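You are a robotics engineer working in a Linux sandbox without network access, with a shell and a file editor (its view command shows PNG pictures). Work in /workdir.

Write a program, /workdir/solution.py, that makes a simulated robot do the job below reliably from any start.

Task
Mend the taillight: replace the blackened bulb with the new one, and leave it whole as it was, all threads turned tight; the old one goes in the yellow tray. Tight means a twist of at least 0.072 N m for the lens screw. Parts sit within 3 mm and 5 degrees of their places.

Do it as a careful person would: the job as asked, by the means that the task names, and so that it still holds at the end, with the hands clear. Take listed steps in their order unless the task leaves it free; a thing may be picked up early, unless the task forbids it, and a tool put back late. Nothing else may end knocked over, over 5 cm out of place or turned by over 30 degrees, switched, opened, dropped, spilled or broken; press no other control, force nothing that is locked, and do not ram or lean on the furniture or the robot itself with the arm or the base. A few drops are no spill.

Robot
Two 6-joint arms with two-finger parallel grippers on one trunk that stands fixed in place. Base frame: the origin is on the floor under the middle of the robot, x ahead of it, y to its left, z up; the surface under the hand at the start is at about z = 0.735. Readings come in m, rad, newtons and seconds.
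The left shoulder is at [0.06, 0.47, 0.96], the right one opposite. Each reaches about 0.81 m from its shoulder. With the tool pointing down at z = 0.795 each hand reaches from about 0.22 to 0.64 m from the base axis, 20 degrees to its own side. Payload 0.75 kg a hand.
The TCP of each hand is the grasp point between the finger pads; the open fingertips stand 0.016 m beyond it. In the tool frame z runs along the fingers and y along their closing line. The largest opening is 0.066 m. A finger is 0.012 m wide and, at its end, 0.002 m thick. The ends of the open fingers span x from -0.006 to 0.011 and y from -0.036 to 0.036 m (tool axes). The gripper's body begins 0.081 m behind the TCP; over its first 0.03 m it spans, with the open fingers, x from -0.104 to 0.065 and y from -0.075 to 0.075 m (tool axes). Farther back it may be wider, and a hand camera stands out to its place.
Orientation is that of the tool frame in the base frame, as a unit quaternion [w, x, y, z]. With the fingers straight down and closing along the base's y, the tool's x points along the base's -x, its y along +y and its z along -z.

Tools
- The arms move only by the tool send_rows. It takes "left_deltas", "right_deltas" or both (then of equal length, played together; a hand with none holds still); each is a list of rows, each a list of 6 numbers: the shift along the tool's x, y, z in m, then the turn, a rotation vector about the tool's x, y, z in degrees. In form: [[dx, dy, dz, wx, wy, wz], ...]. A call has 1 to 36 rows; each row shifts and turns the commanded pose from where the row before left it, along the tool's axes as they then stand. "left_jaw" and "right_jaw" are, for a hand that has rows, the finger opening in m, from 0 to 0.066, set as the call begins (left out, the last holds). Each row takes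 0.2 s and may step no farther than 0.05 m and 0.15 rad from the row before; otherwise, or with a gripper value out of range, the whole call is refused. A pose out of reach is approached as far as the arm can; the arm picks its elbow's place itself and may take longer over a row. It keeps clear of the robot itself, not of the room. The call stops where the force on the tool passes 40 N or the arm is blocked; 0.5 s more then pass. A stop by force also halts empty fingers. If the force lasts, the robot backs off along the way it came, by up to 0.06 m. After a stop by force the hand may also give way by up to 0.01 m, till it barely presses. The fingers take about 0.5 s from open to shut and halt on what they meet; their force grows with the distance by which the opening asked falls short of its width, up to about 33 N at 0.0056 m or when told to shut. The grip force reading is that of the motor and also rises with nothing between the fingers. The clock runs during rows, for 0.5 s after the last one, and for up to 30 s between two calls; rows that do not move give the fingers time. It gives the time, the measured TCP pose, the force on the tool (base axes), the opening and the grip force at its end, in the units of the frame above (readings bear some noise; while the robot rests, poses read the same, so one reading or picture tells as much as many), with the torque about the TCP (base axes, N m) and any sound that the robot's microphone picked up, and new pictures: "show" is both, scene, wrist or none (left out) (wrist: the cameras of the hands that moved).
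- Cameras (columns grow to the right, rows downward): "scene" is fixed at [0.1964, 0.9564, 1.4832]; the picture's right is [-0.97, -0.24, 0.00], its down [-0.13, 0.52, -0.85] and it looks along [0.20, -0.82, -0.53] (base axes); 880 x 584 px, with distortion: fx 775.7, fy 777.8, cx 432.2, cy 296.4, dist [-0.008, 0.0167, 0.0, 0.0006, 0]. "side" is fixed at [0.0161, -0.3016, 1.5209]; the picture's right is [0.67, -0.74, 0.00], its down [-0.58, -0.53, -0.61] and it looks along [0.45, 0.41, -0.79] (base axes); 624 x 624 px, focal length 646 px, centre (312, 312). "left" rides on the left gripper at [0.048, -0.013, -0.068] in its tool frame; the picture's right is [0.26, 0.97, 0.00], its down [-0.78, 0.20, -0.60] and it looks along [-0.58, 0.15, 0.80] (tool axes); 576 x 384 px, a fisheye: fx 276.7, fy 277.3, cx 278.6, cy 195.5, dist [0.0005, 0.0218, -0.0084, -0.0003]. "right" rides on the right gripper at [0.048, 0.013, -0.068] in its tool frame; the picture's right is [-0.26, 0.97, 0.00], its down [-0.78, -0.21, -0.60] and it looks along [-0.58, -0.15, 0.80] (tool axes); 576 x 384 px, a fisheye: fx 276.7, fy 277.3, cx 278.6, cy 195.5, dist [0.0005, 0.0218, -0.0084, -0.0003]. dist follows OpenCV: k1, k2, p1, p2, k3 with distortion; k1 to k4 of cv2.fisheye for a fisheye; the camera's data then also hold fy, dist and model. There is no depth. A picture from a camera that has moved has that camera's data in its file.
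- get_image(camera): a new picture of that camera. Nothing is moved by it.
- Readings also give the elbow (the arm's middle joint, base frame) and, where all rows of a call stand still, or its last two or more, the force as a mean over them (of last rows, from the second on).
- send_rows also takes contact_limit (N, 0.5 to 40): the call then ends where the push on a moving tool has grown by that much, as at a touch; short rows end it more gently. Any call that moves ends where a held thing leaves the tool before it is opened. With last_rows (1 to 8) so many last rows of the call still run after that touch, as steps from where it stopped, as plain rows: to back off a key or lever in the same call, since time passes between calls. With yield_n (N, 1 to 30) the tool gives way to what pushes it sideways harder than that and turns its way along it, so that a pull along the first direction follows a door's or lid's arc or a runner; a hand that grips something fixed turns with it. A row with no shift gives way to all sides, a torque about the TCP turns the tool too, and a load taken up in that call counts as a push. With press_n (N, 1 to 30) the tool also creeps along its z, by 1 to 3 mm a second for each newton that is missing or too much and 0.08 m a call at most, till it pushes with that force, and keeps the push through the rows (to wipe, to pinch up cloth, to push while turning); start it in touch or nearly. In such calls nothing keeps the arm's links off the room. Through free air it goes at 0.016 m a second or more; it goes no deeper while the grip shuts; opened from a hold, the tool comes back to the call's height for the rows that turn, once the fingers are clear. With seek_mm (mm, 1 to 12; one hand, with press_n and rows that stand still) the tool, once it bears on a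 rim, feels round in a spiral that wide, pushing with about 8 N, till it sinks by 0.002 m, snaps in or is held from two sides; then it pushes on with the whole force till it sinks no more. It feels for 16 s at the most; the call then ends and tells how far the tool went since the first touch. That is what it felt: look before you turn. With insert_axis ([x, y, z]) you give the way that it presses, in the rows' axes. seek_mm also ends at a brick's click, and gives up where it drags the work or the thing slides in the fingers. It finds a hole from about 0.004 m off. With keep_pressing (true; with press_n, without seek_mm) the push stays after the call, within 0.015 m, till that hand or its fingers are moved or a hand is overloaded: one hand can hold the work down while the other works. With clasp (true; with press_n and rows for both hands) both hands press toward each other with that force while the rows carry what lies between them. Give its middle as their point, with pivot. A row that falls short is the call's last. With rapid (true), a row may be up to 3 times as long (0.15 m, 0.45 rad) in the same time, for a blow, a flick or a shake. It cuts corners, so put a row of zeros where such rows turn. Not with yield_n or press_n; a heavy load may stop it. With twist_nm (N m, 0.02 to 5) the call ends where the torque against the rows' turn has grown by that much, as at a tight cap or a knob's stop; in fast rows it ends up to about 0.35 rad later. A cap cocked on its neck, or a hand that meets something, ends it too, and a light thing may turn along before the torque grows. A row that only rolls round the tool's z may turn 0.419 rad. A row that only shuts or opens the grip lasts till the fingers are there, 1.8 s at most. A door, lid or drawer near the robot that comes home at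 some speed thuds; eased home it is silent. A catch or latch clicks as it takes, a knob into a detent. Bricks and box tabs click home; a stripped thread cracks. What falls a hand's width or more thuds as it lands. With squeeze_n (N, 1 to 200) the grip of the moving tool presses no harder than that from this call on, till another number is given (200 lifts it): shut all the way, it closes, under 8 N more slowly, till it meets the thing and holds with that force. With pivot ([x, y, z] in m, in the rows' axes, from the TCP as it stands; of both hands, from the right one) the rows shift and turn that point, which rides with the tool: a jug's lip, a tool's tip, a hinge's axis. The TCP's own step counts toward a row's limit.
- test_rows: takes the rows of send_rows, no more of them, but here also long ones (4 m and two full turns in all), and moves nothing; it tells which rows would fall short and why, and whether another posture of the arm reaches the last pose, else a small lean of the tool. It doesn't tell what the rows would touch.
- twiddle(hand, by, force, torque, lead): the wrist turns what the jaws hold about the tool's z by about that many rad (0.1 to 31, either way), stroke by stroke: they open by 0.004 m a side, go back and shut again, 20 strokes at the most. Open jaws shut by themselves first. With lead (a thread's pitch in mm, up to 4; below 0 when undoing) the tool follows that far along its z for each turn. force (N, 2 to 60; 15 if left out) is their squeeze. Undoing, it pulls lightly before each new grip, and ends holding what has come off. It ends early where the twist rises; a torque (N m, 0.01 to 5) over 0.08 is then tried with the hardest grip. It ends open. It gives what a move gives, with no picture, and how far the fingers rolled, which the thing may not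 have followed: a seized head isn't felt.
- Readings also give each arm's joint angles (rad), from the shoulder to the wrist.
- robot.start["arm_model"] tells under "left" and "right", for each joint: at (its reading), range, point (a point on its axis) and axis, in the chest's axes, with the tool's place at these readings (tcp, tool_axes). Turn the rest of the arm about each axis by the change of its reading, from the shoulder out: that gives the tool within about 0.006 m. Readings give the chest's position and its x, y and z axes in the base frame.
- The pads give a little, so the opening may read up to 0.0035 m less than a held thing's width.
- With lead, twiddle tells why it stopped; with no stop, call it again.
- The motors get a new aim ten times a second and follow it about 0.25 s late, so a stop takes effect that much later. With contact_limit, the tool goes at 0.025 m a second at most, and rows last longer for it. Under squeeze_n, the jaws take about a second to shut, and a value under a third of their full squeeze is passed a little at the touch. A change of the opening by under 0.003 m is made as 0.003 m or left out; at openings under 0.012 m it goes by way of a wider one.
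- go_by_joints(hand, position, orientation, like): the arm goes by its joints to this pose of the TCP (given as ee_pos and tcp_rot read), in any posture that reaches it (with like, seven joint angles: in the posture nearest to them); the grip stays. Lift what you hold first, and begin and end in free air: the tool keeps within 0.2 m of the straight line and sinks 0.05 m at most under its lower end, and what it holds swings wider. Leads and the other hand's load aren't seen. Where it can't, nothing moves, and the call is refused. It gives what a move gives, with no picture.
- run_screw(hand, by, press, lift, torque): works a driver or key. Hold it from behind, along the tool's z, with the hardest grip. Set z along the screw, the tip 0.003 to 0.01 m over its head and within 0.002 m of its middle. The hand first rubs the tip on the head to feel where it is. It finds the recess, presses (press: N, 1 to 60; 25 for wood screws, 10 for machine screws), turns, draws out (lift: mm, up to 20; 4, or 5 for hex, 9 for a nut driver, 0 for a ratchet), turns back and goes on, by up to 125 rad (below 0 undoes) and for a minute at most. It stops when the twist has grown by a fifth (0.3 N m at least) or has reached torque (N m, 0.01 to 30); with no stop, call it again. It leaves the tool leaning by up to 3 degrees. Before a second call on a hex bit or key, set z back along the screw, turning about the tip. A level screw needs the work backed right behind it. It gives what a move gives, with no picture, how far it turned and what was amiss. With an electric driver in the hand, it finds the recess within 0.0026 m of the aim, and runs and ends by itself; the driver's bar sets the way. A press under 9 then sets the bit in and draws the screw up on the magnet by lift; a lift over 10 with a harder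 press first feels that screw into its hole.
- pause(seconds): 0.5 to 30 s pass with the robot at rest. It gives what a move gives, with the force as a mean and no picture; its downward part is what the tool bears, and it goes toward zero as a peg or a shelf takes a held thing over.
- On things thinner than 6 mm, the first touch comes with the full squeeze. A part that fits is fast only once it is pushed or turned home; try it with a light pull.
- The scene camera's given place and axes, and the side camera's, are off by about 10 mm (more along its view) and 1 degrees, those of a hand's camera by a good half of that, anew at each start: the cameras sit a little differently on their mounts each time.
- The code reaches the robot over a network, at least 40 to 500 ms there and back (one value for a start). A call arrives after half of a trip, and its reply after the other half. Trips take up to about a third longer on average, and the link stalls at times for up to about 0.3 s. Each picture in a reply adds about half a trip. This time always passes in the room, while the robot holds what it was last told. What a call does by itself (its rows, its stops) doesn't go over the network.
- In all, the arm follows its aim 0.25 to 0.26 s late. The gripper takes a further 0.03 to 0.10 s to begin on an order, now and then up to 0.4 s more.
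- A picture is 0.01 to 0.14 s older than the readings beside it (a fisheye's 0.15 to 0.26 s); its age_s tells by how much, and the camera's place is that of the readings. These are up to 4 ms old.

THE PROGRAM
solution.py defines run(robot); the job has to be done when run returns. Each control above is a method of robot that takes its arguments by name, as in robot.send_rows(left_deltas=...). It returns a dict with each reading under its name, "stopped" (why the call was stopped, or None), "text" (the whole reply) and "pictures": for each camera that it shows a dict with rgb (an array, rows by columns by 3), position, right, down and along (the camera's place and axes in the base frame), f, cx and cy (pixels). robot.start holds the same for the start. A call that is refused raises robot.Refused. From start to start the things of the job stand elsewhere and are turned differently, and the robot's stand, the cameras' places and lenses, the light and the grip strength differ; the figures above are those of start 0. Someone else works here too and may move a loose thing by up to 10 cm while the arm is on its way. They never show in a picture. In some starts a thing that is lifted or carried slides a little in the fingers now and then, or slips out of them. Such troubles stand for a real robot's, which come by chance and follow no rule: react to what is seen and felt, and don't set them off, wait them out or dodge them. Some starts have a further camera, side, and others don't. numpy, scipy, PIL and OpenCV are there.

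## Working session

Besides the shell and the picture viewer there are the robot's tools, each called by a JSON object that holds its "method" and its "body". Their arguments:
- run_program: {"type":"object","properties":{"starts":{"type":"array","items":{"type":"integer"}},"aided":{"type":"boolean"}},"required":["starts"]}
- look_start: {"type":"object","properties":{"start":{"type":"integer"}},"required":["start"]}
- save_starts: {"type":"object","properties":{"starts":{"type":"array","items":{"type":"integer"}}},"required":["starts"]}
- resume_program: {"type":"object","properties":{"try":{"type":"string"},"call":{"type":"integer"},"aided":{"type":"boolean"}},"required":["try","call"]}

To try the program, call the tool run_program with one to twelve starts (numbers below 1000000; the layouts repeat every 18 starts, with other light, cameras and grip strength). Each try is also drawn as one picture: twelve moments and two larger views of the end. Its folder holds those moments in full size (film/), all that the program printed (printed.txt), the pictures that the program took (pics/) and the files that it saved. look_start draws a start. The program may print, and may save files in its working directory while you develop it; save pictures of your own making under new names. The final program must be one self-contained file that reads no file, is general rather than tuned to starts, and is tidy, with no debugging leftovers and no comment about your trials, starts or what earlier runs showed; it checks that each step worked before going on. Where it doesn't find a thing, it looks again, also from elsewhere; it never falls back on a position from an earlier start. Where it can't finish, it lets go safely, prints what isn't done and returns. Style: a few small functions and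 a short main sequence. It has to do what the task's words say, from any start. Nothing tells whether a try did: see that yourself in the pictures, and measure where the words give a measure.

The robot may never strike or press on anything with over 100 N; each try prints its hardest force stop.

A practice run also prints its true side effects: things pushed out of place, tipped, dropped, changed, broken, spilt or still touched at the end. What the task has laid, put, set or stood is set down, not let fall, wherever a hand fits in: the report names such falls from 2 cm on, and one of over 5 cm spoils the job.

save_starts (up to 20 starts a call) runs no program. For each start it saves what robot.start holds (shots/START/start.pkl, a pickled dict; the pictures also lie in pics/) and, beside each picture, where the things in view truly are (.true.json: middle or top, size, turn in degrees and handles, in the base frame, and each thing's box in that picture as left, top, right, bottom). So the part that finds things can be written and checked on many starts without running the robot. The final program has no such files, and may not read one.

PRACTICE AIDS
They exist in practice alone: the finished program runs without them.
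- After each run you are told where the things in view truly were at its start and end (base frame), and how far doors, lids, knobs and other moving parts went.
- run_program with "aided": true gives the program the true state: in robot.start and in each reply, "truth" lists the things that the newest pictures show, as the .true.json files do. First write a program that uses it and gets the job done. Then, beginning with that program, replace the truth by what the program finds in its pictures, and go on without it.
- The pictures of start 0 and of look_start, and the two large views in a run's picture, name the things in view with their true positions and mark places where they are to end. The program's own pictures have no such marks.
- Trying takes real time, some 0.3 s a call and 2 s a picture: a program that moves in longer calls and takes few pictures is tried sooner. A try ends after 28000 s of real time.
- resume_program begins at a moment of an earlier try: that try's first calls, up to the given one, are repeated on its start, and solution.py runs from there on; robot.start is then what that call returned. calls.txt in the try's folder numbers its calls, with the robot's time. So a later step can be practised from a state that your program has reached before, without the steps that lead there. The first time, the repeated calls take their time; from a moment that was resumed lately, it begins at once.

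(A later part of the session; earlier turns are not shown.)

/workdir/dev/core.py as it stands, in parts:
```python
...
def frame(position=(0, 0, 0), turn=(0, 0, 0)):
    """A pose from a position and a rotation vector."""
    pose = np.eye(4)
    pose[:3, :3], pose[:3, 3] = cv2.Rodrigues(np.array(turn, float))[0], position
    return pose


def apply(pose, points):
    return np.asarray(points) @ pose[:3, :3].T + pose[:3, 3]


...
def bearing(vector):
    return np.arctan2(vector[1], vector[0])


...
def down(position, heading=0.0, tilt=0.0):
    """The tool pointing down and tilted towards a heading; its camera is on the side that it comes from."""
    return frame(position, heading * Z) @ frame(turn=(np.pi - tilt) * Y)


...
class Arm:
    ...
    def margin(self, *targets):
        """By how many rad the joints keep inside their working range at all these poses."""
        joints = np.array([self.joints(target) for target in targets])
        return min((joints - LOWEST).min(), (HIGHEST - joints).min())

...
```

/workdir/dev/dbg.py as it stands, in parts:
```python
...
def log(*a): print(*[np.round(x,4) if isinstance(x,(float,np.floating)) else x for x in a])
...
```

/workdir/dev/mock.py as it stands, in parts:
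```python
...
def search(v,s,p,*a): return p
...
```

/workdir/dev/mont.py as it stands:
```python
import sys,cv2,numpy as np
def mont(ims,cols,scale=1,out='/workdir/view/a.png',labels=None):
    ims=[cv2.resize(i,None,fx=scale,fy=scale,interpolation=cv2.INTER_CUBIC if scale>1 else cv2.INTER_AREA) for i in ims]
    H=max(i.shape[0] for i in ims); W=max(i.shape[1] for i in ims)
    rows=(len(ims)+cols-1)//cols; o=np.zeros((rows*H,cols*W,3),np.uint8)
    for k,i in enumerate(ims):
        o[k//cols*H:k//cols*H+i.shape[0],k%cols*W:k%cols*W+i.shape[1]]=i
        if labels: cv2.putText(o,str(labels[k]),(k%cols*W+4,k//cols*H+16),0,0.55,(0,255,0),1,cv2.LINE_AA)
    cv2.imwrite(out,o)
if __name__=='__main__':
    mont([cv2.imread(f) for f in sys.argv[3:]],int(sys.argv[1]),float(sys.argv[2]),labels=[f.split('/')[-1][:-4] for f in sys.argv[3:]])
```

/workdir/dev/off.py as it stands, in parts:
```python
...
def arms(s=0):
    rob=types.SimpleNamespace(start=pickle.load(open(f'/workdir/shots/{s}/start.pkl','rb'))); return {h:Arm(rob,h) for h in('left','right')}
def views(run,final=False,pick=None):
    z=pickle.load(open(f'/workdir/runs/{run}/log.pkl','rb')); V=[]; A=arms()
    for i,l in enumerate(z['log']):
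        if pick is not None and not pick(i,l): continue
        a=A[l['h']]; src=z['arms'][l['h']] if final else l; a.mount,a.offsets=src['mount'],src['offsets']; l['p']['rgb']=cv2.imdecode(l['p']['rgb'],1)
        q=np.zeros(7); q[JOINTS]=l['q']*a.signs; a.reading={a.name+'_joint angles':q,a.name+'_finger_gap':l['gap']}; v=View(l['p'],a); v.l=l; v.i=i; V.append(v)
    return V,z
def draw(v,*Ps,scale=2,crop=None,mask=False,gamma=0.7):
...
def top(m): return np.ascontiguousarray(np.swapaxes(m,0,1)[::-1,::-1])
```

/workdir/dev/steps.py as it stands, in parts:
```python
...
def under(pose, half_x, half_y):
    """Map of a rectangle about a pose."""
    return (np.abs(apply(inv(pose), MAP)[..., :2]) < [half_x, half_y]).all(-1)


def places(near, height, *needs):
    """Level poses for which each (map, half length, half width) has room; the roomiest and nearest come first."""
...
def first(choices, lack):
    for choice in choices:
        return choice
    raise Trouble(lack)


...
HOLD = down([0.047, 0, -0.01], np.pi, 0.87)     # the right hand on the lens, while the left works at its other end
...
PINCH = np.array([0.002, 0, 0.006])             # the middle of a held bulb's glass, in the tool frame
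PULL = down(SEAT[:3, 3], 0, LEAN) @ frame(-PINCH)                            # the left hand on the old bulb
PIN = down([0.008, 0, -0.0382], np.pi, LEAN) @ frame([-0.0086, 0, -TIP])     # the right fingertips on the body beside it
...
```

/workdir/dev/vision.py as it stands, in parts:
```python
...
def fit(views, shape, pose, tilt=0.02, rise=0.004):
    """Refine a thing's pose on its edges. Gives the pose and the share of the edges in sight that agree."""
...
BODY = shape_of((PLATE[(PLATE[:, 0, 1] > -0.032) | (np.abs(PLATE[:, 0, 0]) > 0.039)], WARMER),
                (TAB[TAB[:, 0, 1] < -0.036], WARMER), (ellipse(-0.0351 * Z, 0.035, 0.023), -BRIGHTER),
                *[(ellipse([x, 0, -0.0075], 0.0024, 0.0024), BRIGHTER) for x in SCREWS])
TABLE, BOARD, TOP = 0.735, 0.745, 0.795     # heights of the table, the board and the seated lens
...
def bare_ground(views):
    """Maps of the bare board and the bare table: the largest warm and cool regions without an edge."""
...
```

View /workdir/view/b.png

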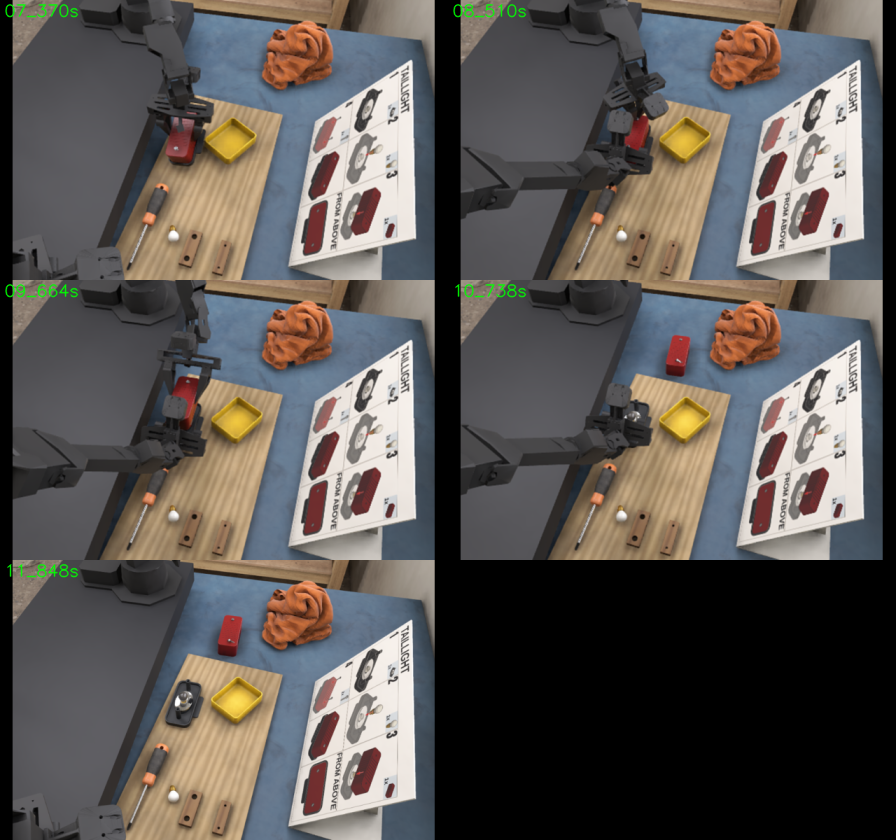

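```bash
cd /workdir/dev; P=../runs/053_start105/pics; python3 mont.py 3 0.9 $P/431_right.png $P/435_right.png $P/439_right.png $P/432_left.png $P/436_left.png $P/440_left.png
```

```text
(no output)
```

View /workdir/view/a.png

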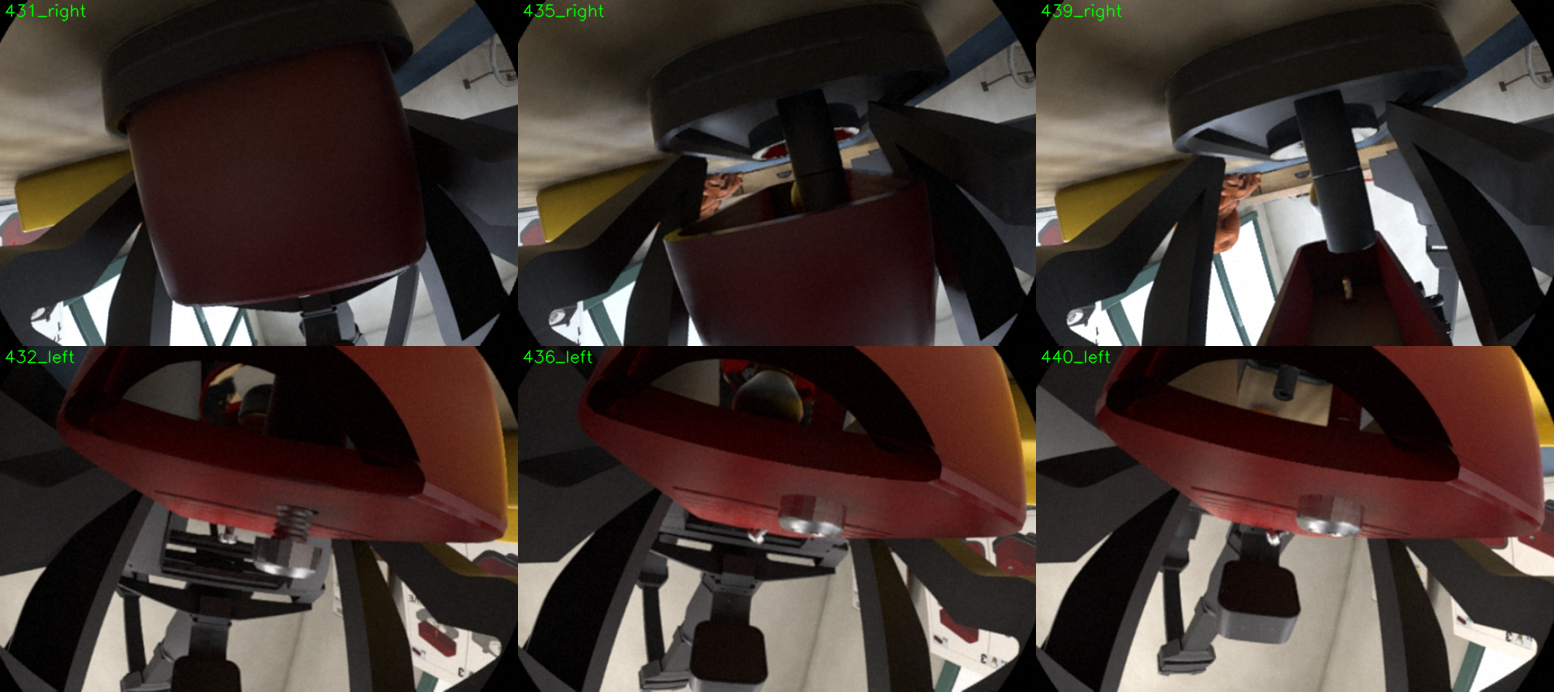

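```bash
cd /workdir; grep -h -A3 "pinned" runs/052_start*/printed.txt | grep -v "^set\|^--" | cut -c1-260; grep -h "head\|^lens" runs/051_start105/printed.txt | cut -c1-150 | head -50; cd dev; python3 - <<'E'
import pickle,numpy as np
np.set_printoptions(precision=3,suppress=True,linewidth=200)
S=pickle.load(open('/workdir/runs/053_start105/log.pkl','rb'))['states']
for t in sorted(S):
    if 734<t<751: a=S[t]['arms']['right']; print(t,a['aim'],a['sag']*1e3)
E
```

```text
  pinned FL [ 0.8 -0.5  0.2] FR [1.7 0.4 9.6] zR 772.8 0.0608 [('body', 362, 87, 767, 0), ('crew', 356, 42, 792, 0), ('crew', 356, 133, 792, 0), ('lens', 356, 88, 774, 0)]
  8 [ 5.0981 -0.2329] FL [  4.5  -5.8 -16.6] FR [-0.6 -0.3 13.8] zR 772.5 0.0606 [('body', 355, 91, 767, 0), ('body', 355, 91, 768, 1), ('crew', 348, 45, 792, 1), ('crew', 348, 46, 793, 1), ('crew', 349, 137, 793, 1), ('crew', 349, 137, 795, 2), ('lens', 349, 
  14 [45.0208 -4.6556] FL [ 0.6  0.1 -1.8] FR [ 1.2  3.2 20.7] zR 768.1 0.0611 [('body', 355, 91, 767, 0), ('crew', 356, 134, 831, 1), ('crew', 357, 42, 832, 1), ('lens', 357, 88, 818, 1)]
  up FL [ 0.2  0.  -1.2] FR [ 1.2  3.2 20.7] zR 768.1 0.0611 [('body', 355, 91, 767, 0), ('crew', 354, 134, 838, 1), ('crew', 355, 42, 839, 1), ('lens', 355, 88, 825, 1)]
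  pinned FL [ 1.1 -2.4 -0.3] FR [-0.4 -0.7 14.2] zR 774.1 0.0606 [('body', 319, -35, 767, 0), ('crew', 312, 11, 792, 0), ('crew', 314, -82, 792, 0), ('lens', 313, -36, 774, 0)]
  8 [19.3656 -2.2065] FL [ 1.5 -2.6 -2.9] FR [ 0.4 -0.3 17.5] zR 771.9 0.061 [('body', 314, -35, 767, 0), ('crew', 313, 11, 801, 0), ('crew', 315, -81, 793, 1), ('lens', 314, -35, 779, 1)]
  up FL [ 2.4 -3.4 -2.2] FR [ 0.4 -0.3 17.5] zR 771.9 0.061 [('body', 314, -35, 767, 0), ('crew', 314, 10, 824, 1), ('crew', 316, -82, 825, 1), ('lens', 315, -36, 811, 1)]
  pinned FL [-2.2  1.6 -0.2] FR [2. 3. 8.] zR 771.9 0.0607 [('body', 323, 64, 767, 0), ('crew', 316, 18, 792, 0), ('crew', 317, 110, 792, 0), ('lens', 317, 64, 774, 0)]
  8 [20.6311 -0.8056] FL [ 1.9 -1.8 -2.1] FR [ 1.3  1.1 13.2] zR 771.1 0.0607 [('body', 314, 66, 767, 0), ('crew', 317, 17, 808, 0), ('crew', 319, 109, 808, 0), ('lens', 318, 64, 795, 0)]
  up FL [ 0.7  0.5 -1.6] FR [ 1.3  1.1 13.2] zR 771.1 0.0607 [('body', 314, 66, 767, 0), ('crew', 317, 17, 840, 1), ('crew', 319, 109, 839, 1), ('lens', 318, 63, 826, 1)]
  pinned FL [-1.9  0.6  0.2] FR [-0.6 -0.4 11.3] zR 775.0 0.0607 [('body', 323, 44, 767, 0), ('crew', 317, -2, 792, 0), ('crew', 318, 90, 792, 0), ('lens', 317, 44, 774, 0)]
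  8 [21.6217 -0.4839] FL [ 3.3 -1.9 -2.8] FR [ 0.1 -0.1 15.4] zR 774.5 0.0607 [('body', 323, 44, 767, 0), ('crew', 317, -2, 808, 0), ('crew', 318, 90, 808, 0), ('crew', 319, 90, 808, 0), ('lens', 317, 44, 795, 0)]
  up FL [ 1.9 -2.9 -1.2] FR [ 0.1 -0.1 15.4] zR 774.5 0.0607 [('body', 323, 44, 767, 0), ('crew', 318, -2, 839, 0), ('crew', 318, 90, 839, 0), ('lens', 317, 45, 825, 0)]
lens right 0.8766 [ 0.3933 -0.031   0.7944] -66.3743 [-0.0549 -0.1198]
lens left 0.8456 [ 0.3197 -0.0468  0.7934] -89.9306 [0.1574 0.48  ]
lens right 0.7308 [ 0.3193 -0.0464  0.7936] -89.8342 [-0.3849  0.1799]
head [ 1.4522 -0.429  -0.6915] 0.1408 [0.6468 0.6557 0.5404] (0.787, 0)
.................head [-0.2029  1.1103  3.3484] 0.1229 [0.6422 0.5934 0.5187] (0.792, -59)
lens left 0.7785 [ 0.3195 -0.0461  0.7938] -90.3266 [0.283  0.0235]
lens left 0.7877 [ 0.3191 -0.0449  0.7937] -90.2545 [0.6733 0.6613]
lens left 0.7027 [ 0.3199 -0.0445  0.794 ] 90.1141 [ 0.1445 -0.1382]
lens right 0.8333 [ 0.3192 -0.0445  0.7936] 90.1787 [-0.5144  0.0434]
head [ 0.4319 -0.4468 -1.0329] 0.3113 [0.7151 0.6781 0.526 ] (0.787, 0)
.................head [1.6664 1.1501 3.6469] 0.1531 [0.6186 0.6244 0.5761] (0.792, -70)
lens left 0.5733 [ 0.3212 -0.044   0.794 ] 88.6243 [ 0.4807 -0.2768]
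lens left 0.8054 [ 0.3209 -0.0429  0.7933] -91.8141 [0.1346 1.626 ]
lens left 0.731 [ 0.3215 -0.0424  0.7968] 88.437 [ 3.5251 -1.5558]
lens left 0.8889 [0.3404 0.3777 0.7848] -90.0066 [1.4625 0.3094]
lens left 0.7055 [0.339  0.3797 0.7876] 87.1561 [0.2527 6.1962]
lens left 0.8511 [ 0.3205 -0.0429  0.7933] -91.5275 [0.3355 0.8676]
lens right 0.7564 [ 0.3203 -0.043   0.7937] -91.4488 [-0.7168 -0.2277]
head [-0.1003 -0.2059  2.6488] 0.0852 [0.7202 0.6843 0.4719] (0.792, -34)
!head [ 5.9387 -2.0872  4.1605] 0.5868 [0.5993 0.5993 0.6217] (0.792, -51)
.....head [ 0.0704 -0.6012  3.7481] 0.1756 [0.6838 0.645  0.5158] (0.792, -32)
lens left 0.619 [ 0.3233 -0.0413  0.7941] -93.0458 [ 1.9993 -0.0313]
lens left 0.931 [0.341  0.3754 0.7846] -89.6785 [0.9922 0.2363]
lens left 0.9524 [0.3408 0.3754 0.7846] -89.8486 [0.7572 0.454 ]
lens left 0.8511 [ 0.3206 -0.0408  0.7934] 90.0787 [0.3843 0.7232]
lens right 0.7597 [ 0.321  -0.0414  0.7933] 90.3798 [-1.0816  0.0266]
head [ 1.4598 -0.6324  4.1448] 0.06 [0.6095 0.6138 0.5296] (0.792, -23)
!head [-2.9509  2.6935  3.9788] 0.0715 [0.6717 0.6675 0.4761] (0.792, -34)
.....head [-0.7731 -0.4888  2.7441] 0.2928 [0.6696 0.6157 0.5043] (0.792, -48)
lens left 0.8188 [ 0.3164 -0.0369  0.7933] 89.7068 [-0.169  0.673]
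lens left 0.8235 [0.3068 0.3851 0.7873] -91.5125 [-6.7308 -0.1526]
735.0 [ 1.106  0.582  1.791  1.942  0.377 -2.254] [  0. -19.  -6.   0.   0.   0.]
737.6 [ 1.122  0.716  1.709  2.076  0.391 -2.386] [  0. -19.  -6.   0.   0.   0.]
739.0 [ 1.123  0.718  1.709  2.074  0.392 -2.381] [  0.675 -16.705  -6.754  -2.095   1.048   5.807]
740.4 [ 1.124  0.72   1.707  2.082  0.395 -2.39 ] [  1.351 -14.411  -8.509   6.311   3.595  -3.386]
742.0 [ 1.123  0.722  1.708  2.087  0.397 -2.394] [  0.526 -12.116  -7.763  11.216   5.643  -8.079]
743.1 [ 1.131  0.803  1.655  2.153  0.408 -2.46 ] [  0.526 -12.116  -7.763  11.216   5.643  -8.079]
743.9 [ 1.131  0.815  1.648  2.159  0.41  -2.466] [  1.146  -0.568 -14.961  17.449   7.386 -14.49 ]
744.7 [ 1.132  0.817  1.641  2.162  0.411 -2.472] [  1.781   1.    -21.86   20.      8.857 -20.   ]
745.5 [ 1.132  0.817  1.637  2.162  0.413 -2.472] [  2.403   1.    -26.     20.     10.298 -20.   ]
746.2 [ 1.133  0.817  1.637  2.162  0.414 -2.472] [  3.025   1.    -26.     20.     11.738 -20.   ]
747.2 [ 1.133  0.817  1.637  2.162  0.414 -2.472] [  3.647   1.    -26.     20.     13.179 -20.   ]
748.2 [ 1.133  0.817  1.637  2.162  0.414 -2.472] [  3.647   1.    -26.     20.     13.179 -20.   ]
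750.5 [ 1.13   0.743  1.677  2.106  0.407 -2.42 ] [  3.647   1.    -26.     20.     13.179 -20.   ]
```

```bash
cd /workdir/dev; cat > r2.py <<'E'
from off import *
V,z=views('053_start113',pick=lambda i,l:l['tag'][0]=='aim_bulb')
ims=[]; L0=V[0].l['light']
print('L0',L0[:3,3])
for a,b in zip(V[::2],V[1::2]):
    t=[x for x in (b.l['truth'] or [])+(a.l['truth'] or []) if x['name']=='taillight body']; print('truth',t and t[0]['centre'])
    for name,vs in(('hi',[a]),('lo',[b]),('both',[a,b])):
        for w in(0.002,0.006):
            f,s=fit(vs,BODY,search(vs[0],BODY,L0,w,0.035),0.004,0.002); print('  ',name,w,round(s,2),((f-L0)[:3,3]*1e3).round(1))
    for v in(a,b): ims.append(draw(v,apply(L0,BODY[0][:,0]),scale=1.5,mask=True))
mont(ims[:4],2,0.9)
E
python3 r2.py
```

```text
L0 [0.3188 0.0261 0.795 ]
truth [0.319, 0.028, 0.767]
   hi 0.002 0.55 [ 0.1 -0.6  1.1]
   hi 0.006 0.57 [ 0.1 -0.6  1.2]
   lo 0.002 0.38 [ 0.3 -4.1  1.1]
   lo 0.006 0.52 [-0.7 -4.5  1.8]
   both 0.002 0.43 [-0.7  0.7  0.6]
   both 0.006 0.43 [-0.7  0.7  0.6]
truth [0.318, 0.027, 0.767]
   hi 0.002 0.49 [-0.1  0.1  0.9]
   hi 0.006 0.49 [-0.2 -1.8  1.1]
   lo 0.002 0.41 [-1.2 -1.9  1.5]
   lo 0.006 0.4 [-1.2 -2.   1.6]
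   both 0.002 0.36 [-0.8 -1.4  1.2]
   both 0.006 0.37 [-0.5 -2.1  1.3]
truth [0.317, 0.024, 0.767]
   hi 0.002 0.51 [-1.7 -3.5  0.8]
   hi 0.006 0.51 [-1.7 -3.5  0.8]
   lo 0.002 0.41 [-3.4 -3.3  0.9]
   lo 0.006 0.41 [-3.3 -2.7  1.1]
   both 0.002 0.39 [-1.9 -2.3  0.5]
   both 0.006 0.44 [-2.2 -3.8  0.5]
```

View /workdir/view/a.png

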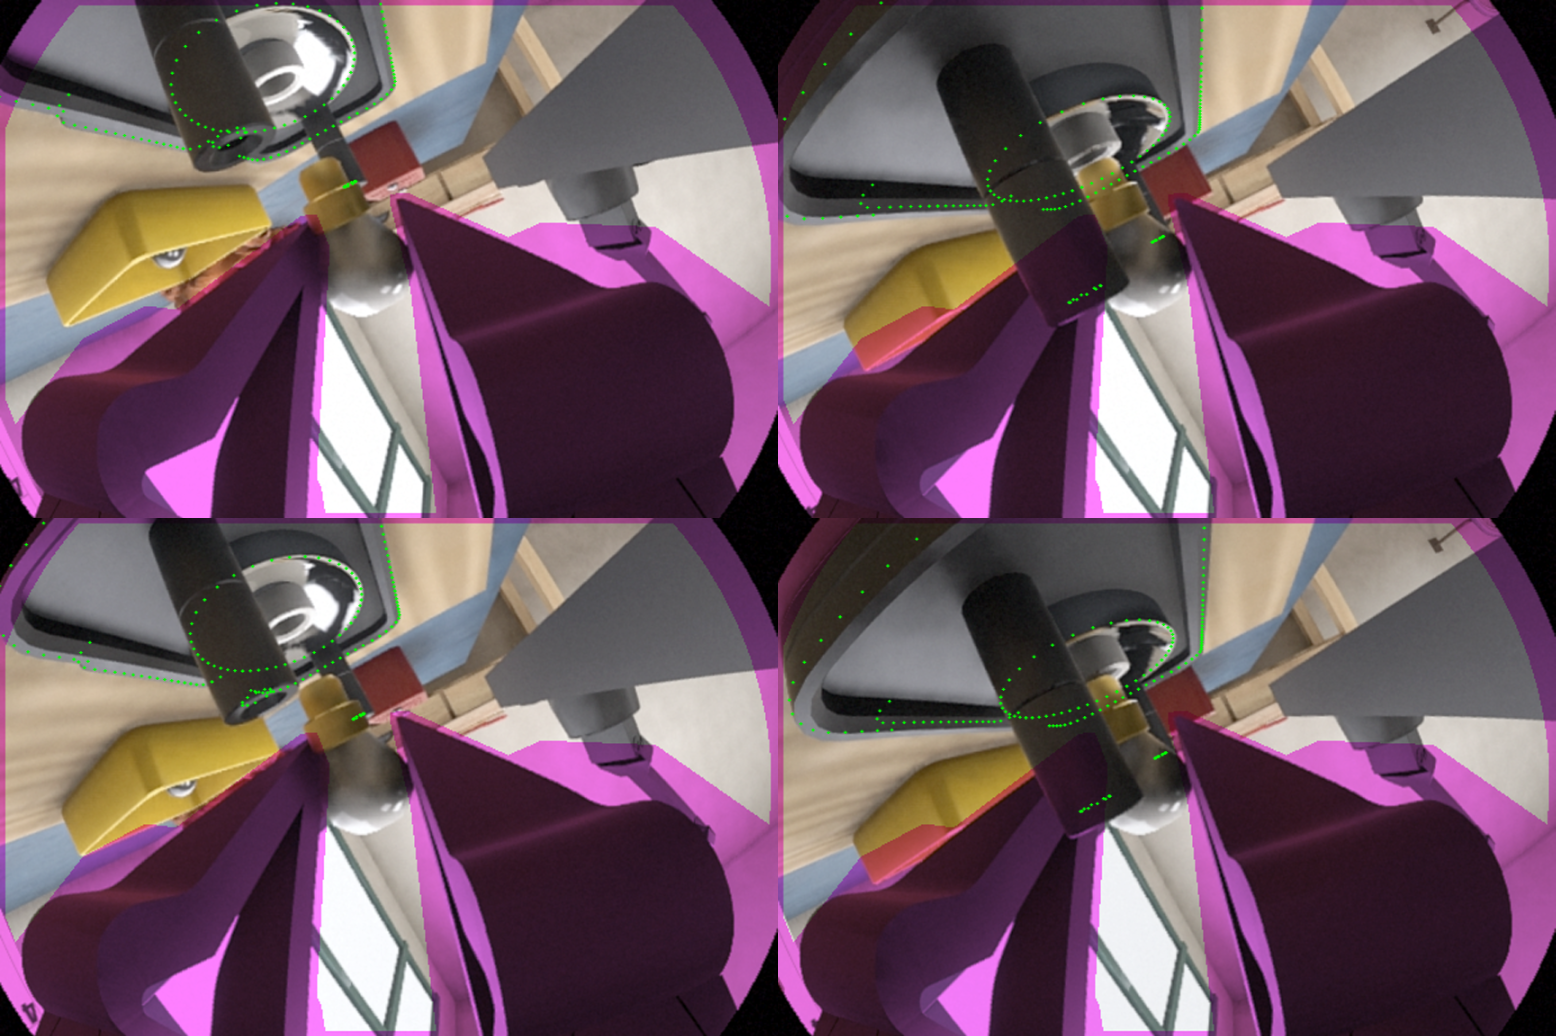

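```bash
cd /workdir/dev; cat > r3.py <<'E'
from off import *
for run in ['051_start%d'%s for s in(108,100,103,109)]+['052_start%d'%s for s in(105,103,115,110)]:
    V,z=views(run,pick=lambda i,l:l['tag'][0]=='fit_bulb')
    for v in V[:1 if run<'052' else 2]:
        L0=v.l['light']; out=[]
        for d in([0,0],[0.004,0],[0,0.005],[-0.003,-0.005]):
            g=frame([*d,0])@L0; f,s=fit([v],BODY,search(v,BODY,g,0.008,0.035),0.004,0.002); out.append('%.2f %s'%(s,((f-L0)[:3,3]*1e3).round(1)))
        print(run,round(v.l['t']),'h %.0f'%((apply(v.tool,PINCH)[2]-TOP+0.014)*1e3),*out)
E
time python3 r3.py
cat > r4.py <<'E'
from off import *
ims=[]
for run in('053_start105','052_start105','053_start111','053_start113'):
    V,z=views(run,pick=lambda i,l:'survey' in l['tag'] and 'get_ready' in l['tag'])
    A=arms()
    for h in A: A[h].offsets=z['arms'][h]['offsets']
    left,right=A['left'],A['right']
    board,table=np.logical_or(bare_ground([v for v in V if v.l['h']=='right']),bare_ground([v for v in V if v.l['h']=='left']))
    light=V[0].l['light']; board|=under(light,0.085,0.055)
    im=np.zeros(board.shape+(3,),np.uint8); im[board]=(90,160,200); im[table&~board]=(160,100,60)
    for xmin,col in((0,(0,0,255)),(0.29,(0,255,0))):
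        spots = places([0.33, 0.03], TOP, (board, 0.07, 0.045), (binary_closing(board | table, iterations=7), 0.135, 0.02))
        s=first((spot for spot in spots if spot[0,3]>xmin and right.margin(spot @ HOLD, spot @ PIN) > 0.1 and left.margin(spot @ PULL, spot @ down(0.06 * Z), spot @ down(0.06 * Z, np.pi)) > 0.1),'none')
        print(run,xmin,s[:2,3],np.degrees(bearing(s[:,0]))); m=under(s,0.07,0.045)&~under(s,0.067,0.042); im[m]=col
    ims.append(top(im))
mont(ims,2,1.2)
E
python3 r4.py
```

```text
051_start108 871 h 31 0.85 [-0.6  0.2  0.1] 0.85 [-0.6  0.2  0.1] 0.85 [-0.6  0.2  0.1] 0.85 [-0.6  0.2  0.1]
051_start100 850 h 33 0.74 [ 0.5 -0.7 -0.4] 0.77 [ 0.2 -0.9 -0.4] 0.77 [ 0.2 -0.9 -0.4] 0.74 [ 0.5 -0.6 -0.4]
051_start103 812 h 32 0.80 [0.2 0.1 0.2] 0.79 [0.2 0.1 0.2] 0.71 [0.6 0.5 0.2] 0.72 [0.5 0.4 0.2]
051_start109 772 h 30 0.73 [-0.2  0.6  0.1] 0.72 [-0.2  0.5  0.1] 0.72 [-0.2  0.5  0.1] 0.73 [-0.2  0.6  0.1]
052_start105 965 h 31 0.79 [ 0.2 -0.2 -0.8] 0.79 [ 0.2 -0.2 -0.9] 0.79 [ 0.2 -0.2 -0.8] 0.80 [ 0.1 -0.2 -0.8]
052_start105 968 h 33 0.72 [-0.  0. -1.] 0.71 [-0.   0.2 -1.1] 0.72 [-0.  0. -1.] 0.72 [-0.  0. -1.]
052_start103 865 h 35 0.85 [ 0.1 -0.5  0.6] 0.85 [ 0.1 -0.5  0.6] 0.85 [ 0.1 -0.5  0.6] 0.83 [ 0.2 -0.5  0.6]
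052_start103 869 h 32 0.83 [ 1.2 -1.2  0.7] 0.83 [ 1.2 -1.2  0.7] 0.83 [ 1.2 -1.2  0.7] 0.83 [ 1.2 -1.2  0.7]
052_start115 956 h 37 0.76 [ 0.3 -3.4  0.8] 0.76 [ 0.3 -3.4  0.8] 0.76 [ 0.3 -3.4  0.8] 0.76 [ 0.3 -3.4  0.8]
052_start115 967 h 34 0.74 [ 0.1 -3.5 -0.4] 0.74 [ 0.1 -3.5 -0.4] 0.74 [ 0.1 -3.5 -0.4] 0.74 [ 0.1 -3.5 -0.4]
052_start110 890 h 32 0.78 [-0.2  0.1  0.4] 0.78 [-0.2  0.1  0.4] 0.78 [-0.2 -0.   0.5] 0.73 [0.1 0.3 0.2]
052_start110 895 h 33 0.76 [-0.8  0.1 -0.8] 0.76 [-0.8  0.1 -0.8] 0.79 [-0.7 -0.1 -0.7] 0.76 [-0.8  0.1 -0.8]
053_start105 0 [0.266 0.107] -90.0
053_start105 0.29 [ 0.32  -0.046] -90.0
052_start105 0 [ 0.311 -0.037] -90.0
052_start105 0.29 [ 0.311 -0.037] -90.0
053_start111 0 [0.32  0.026] -90.0
053_start111 0.29 [0.32  0.026] -90.0
053_start113 0 [0.32  0.026] -90.0
053_start113 0.29 [0.32  0.026] -90.0
real	0m6.219s
user	0m5.879s
sys	0m0.427s
```

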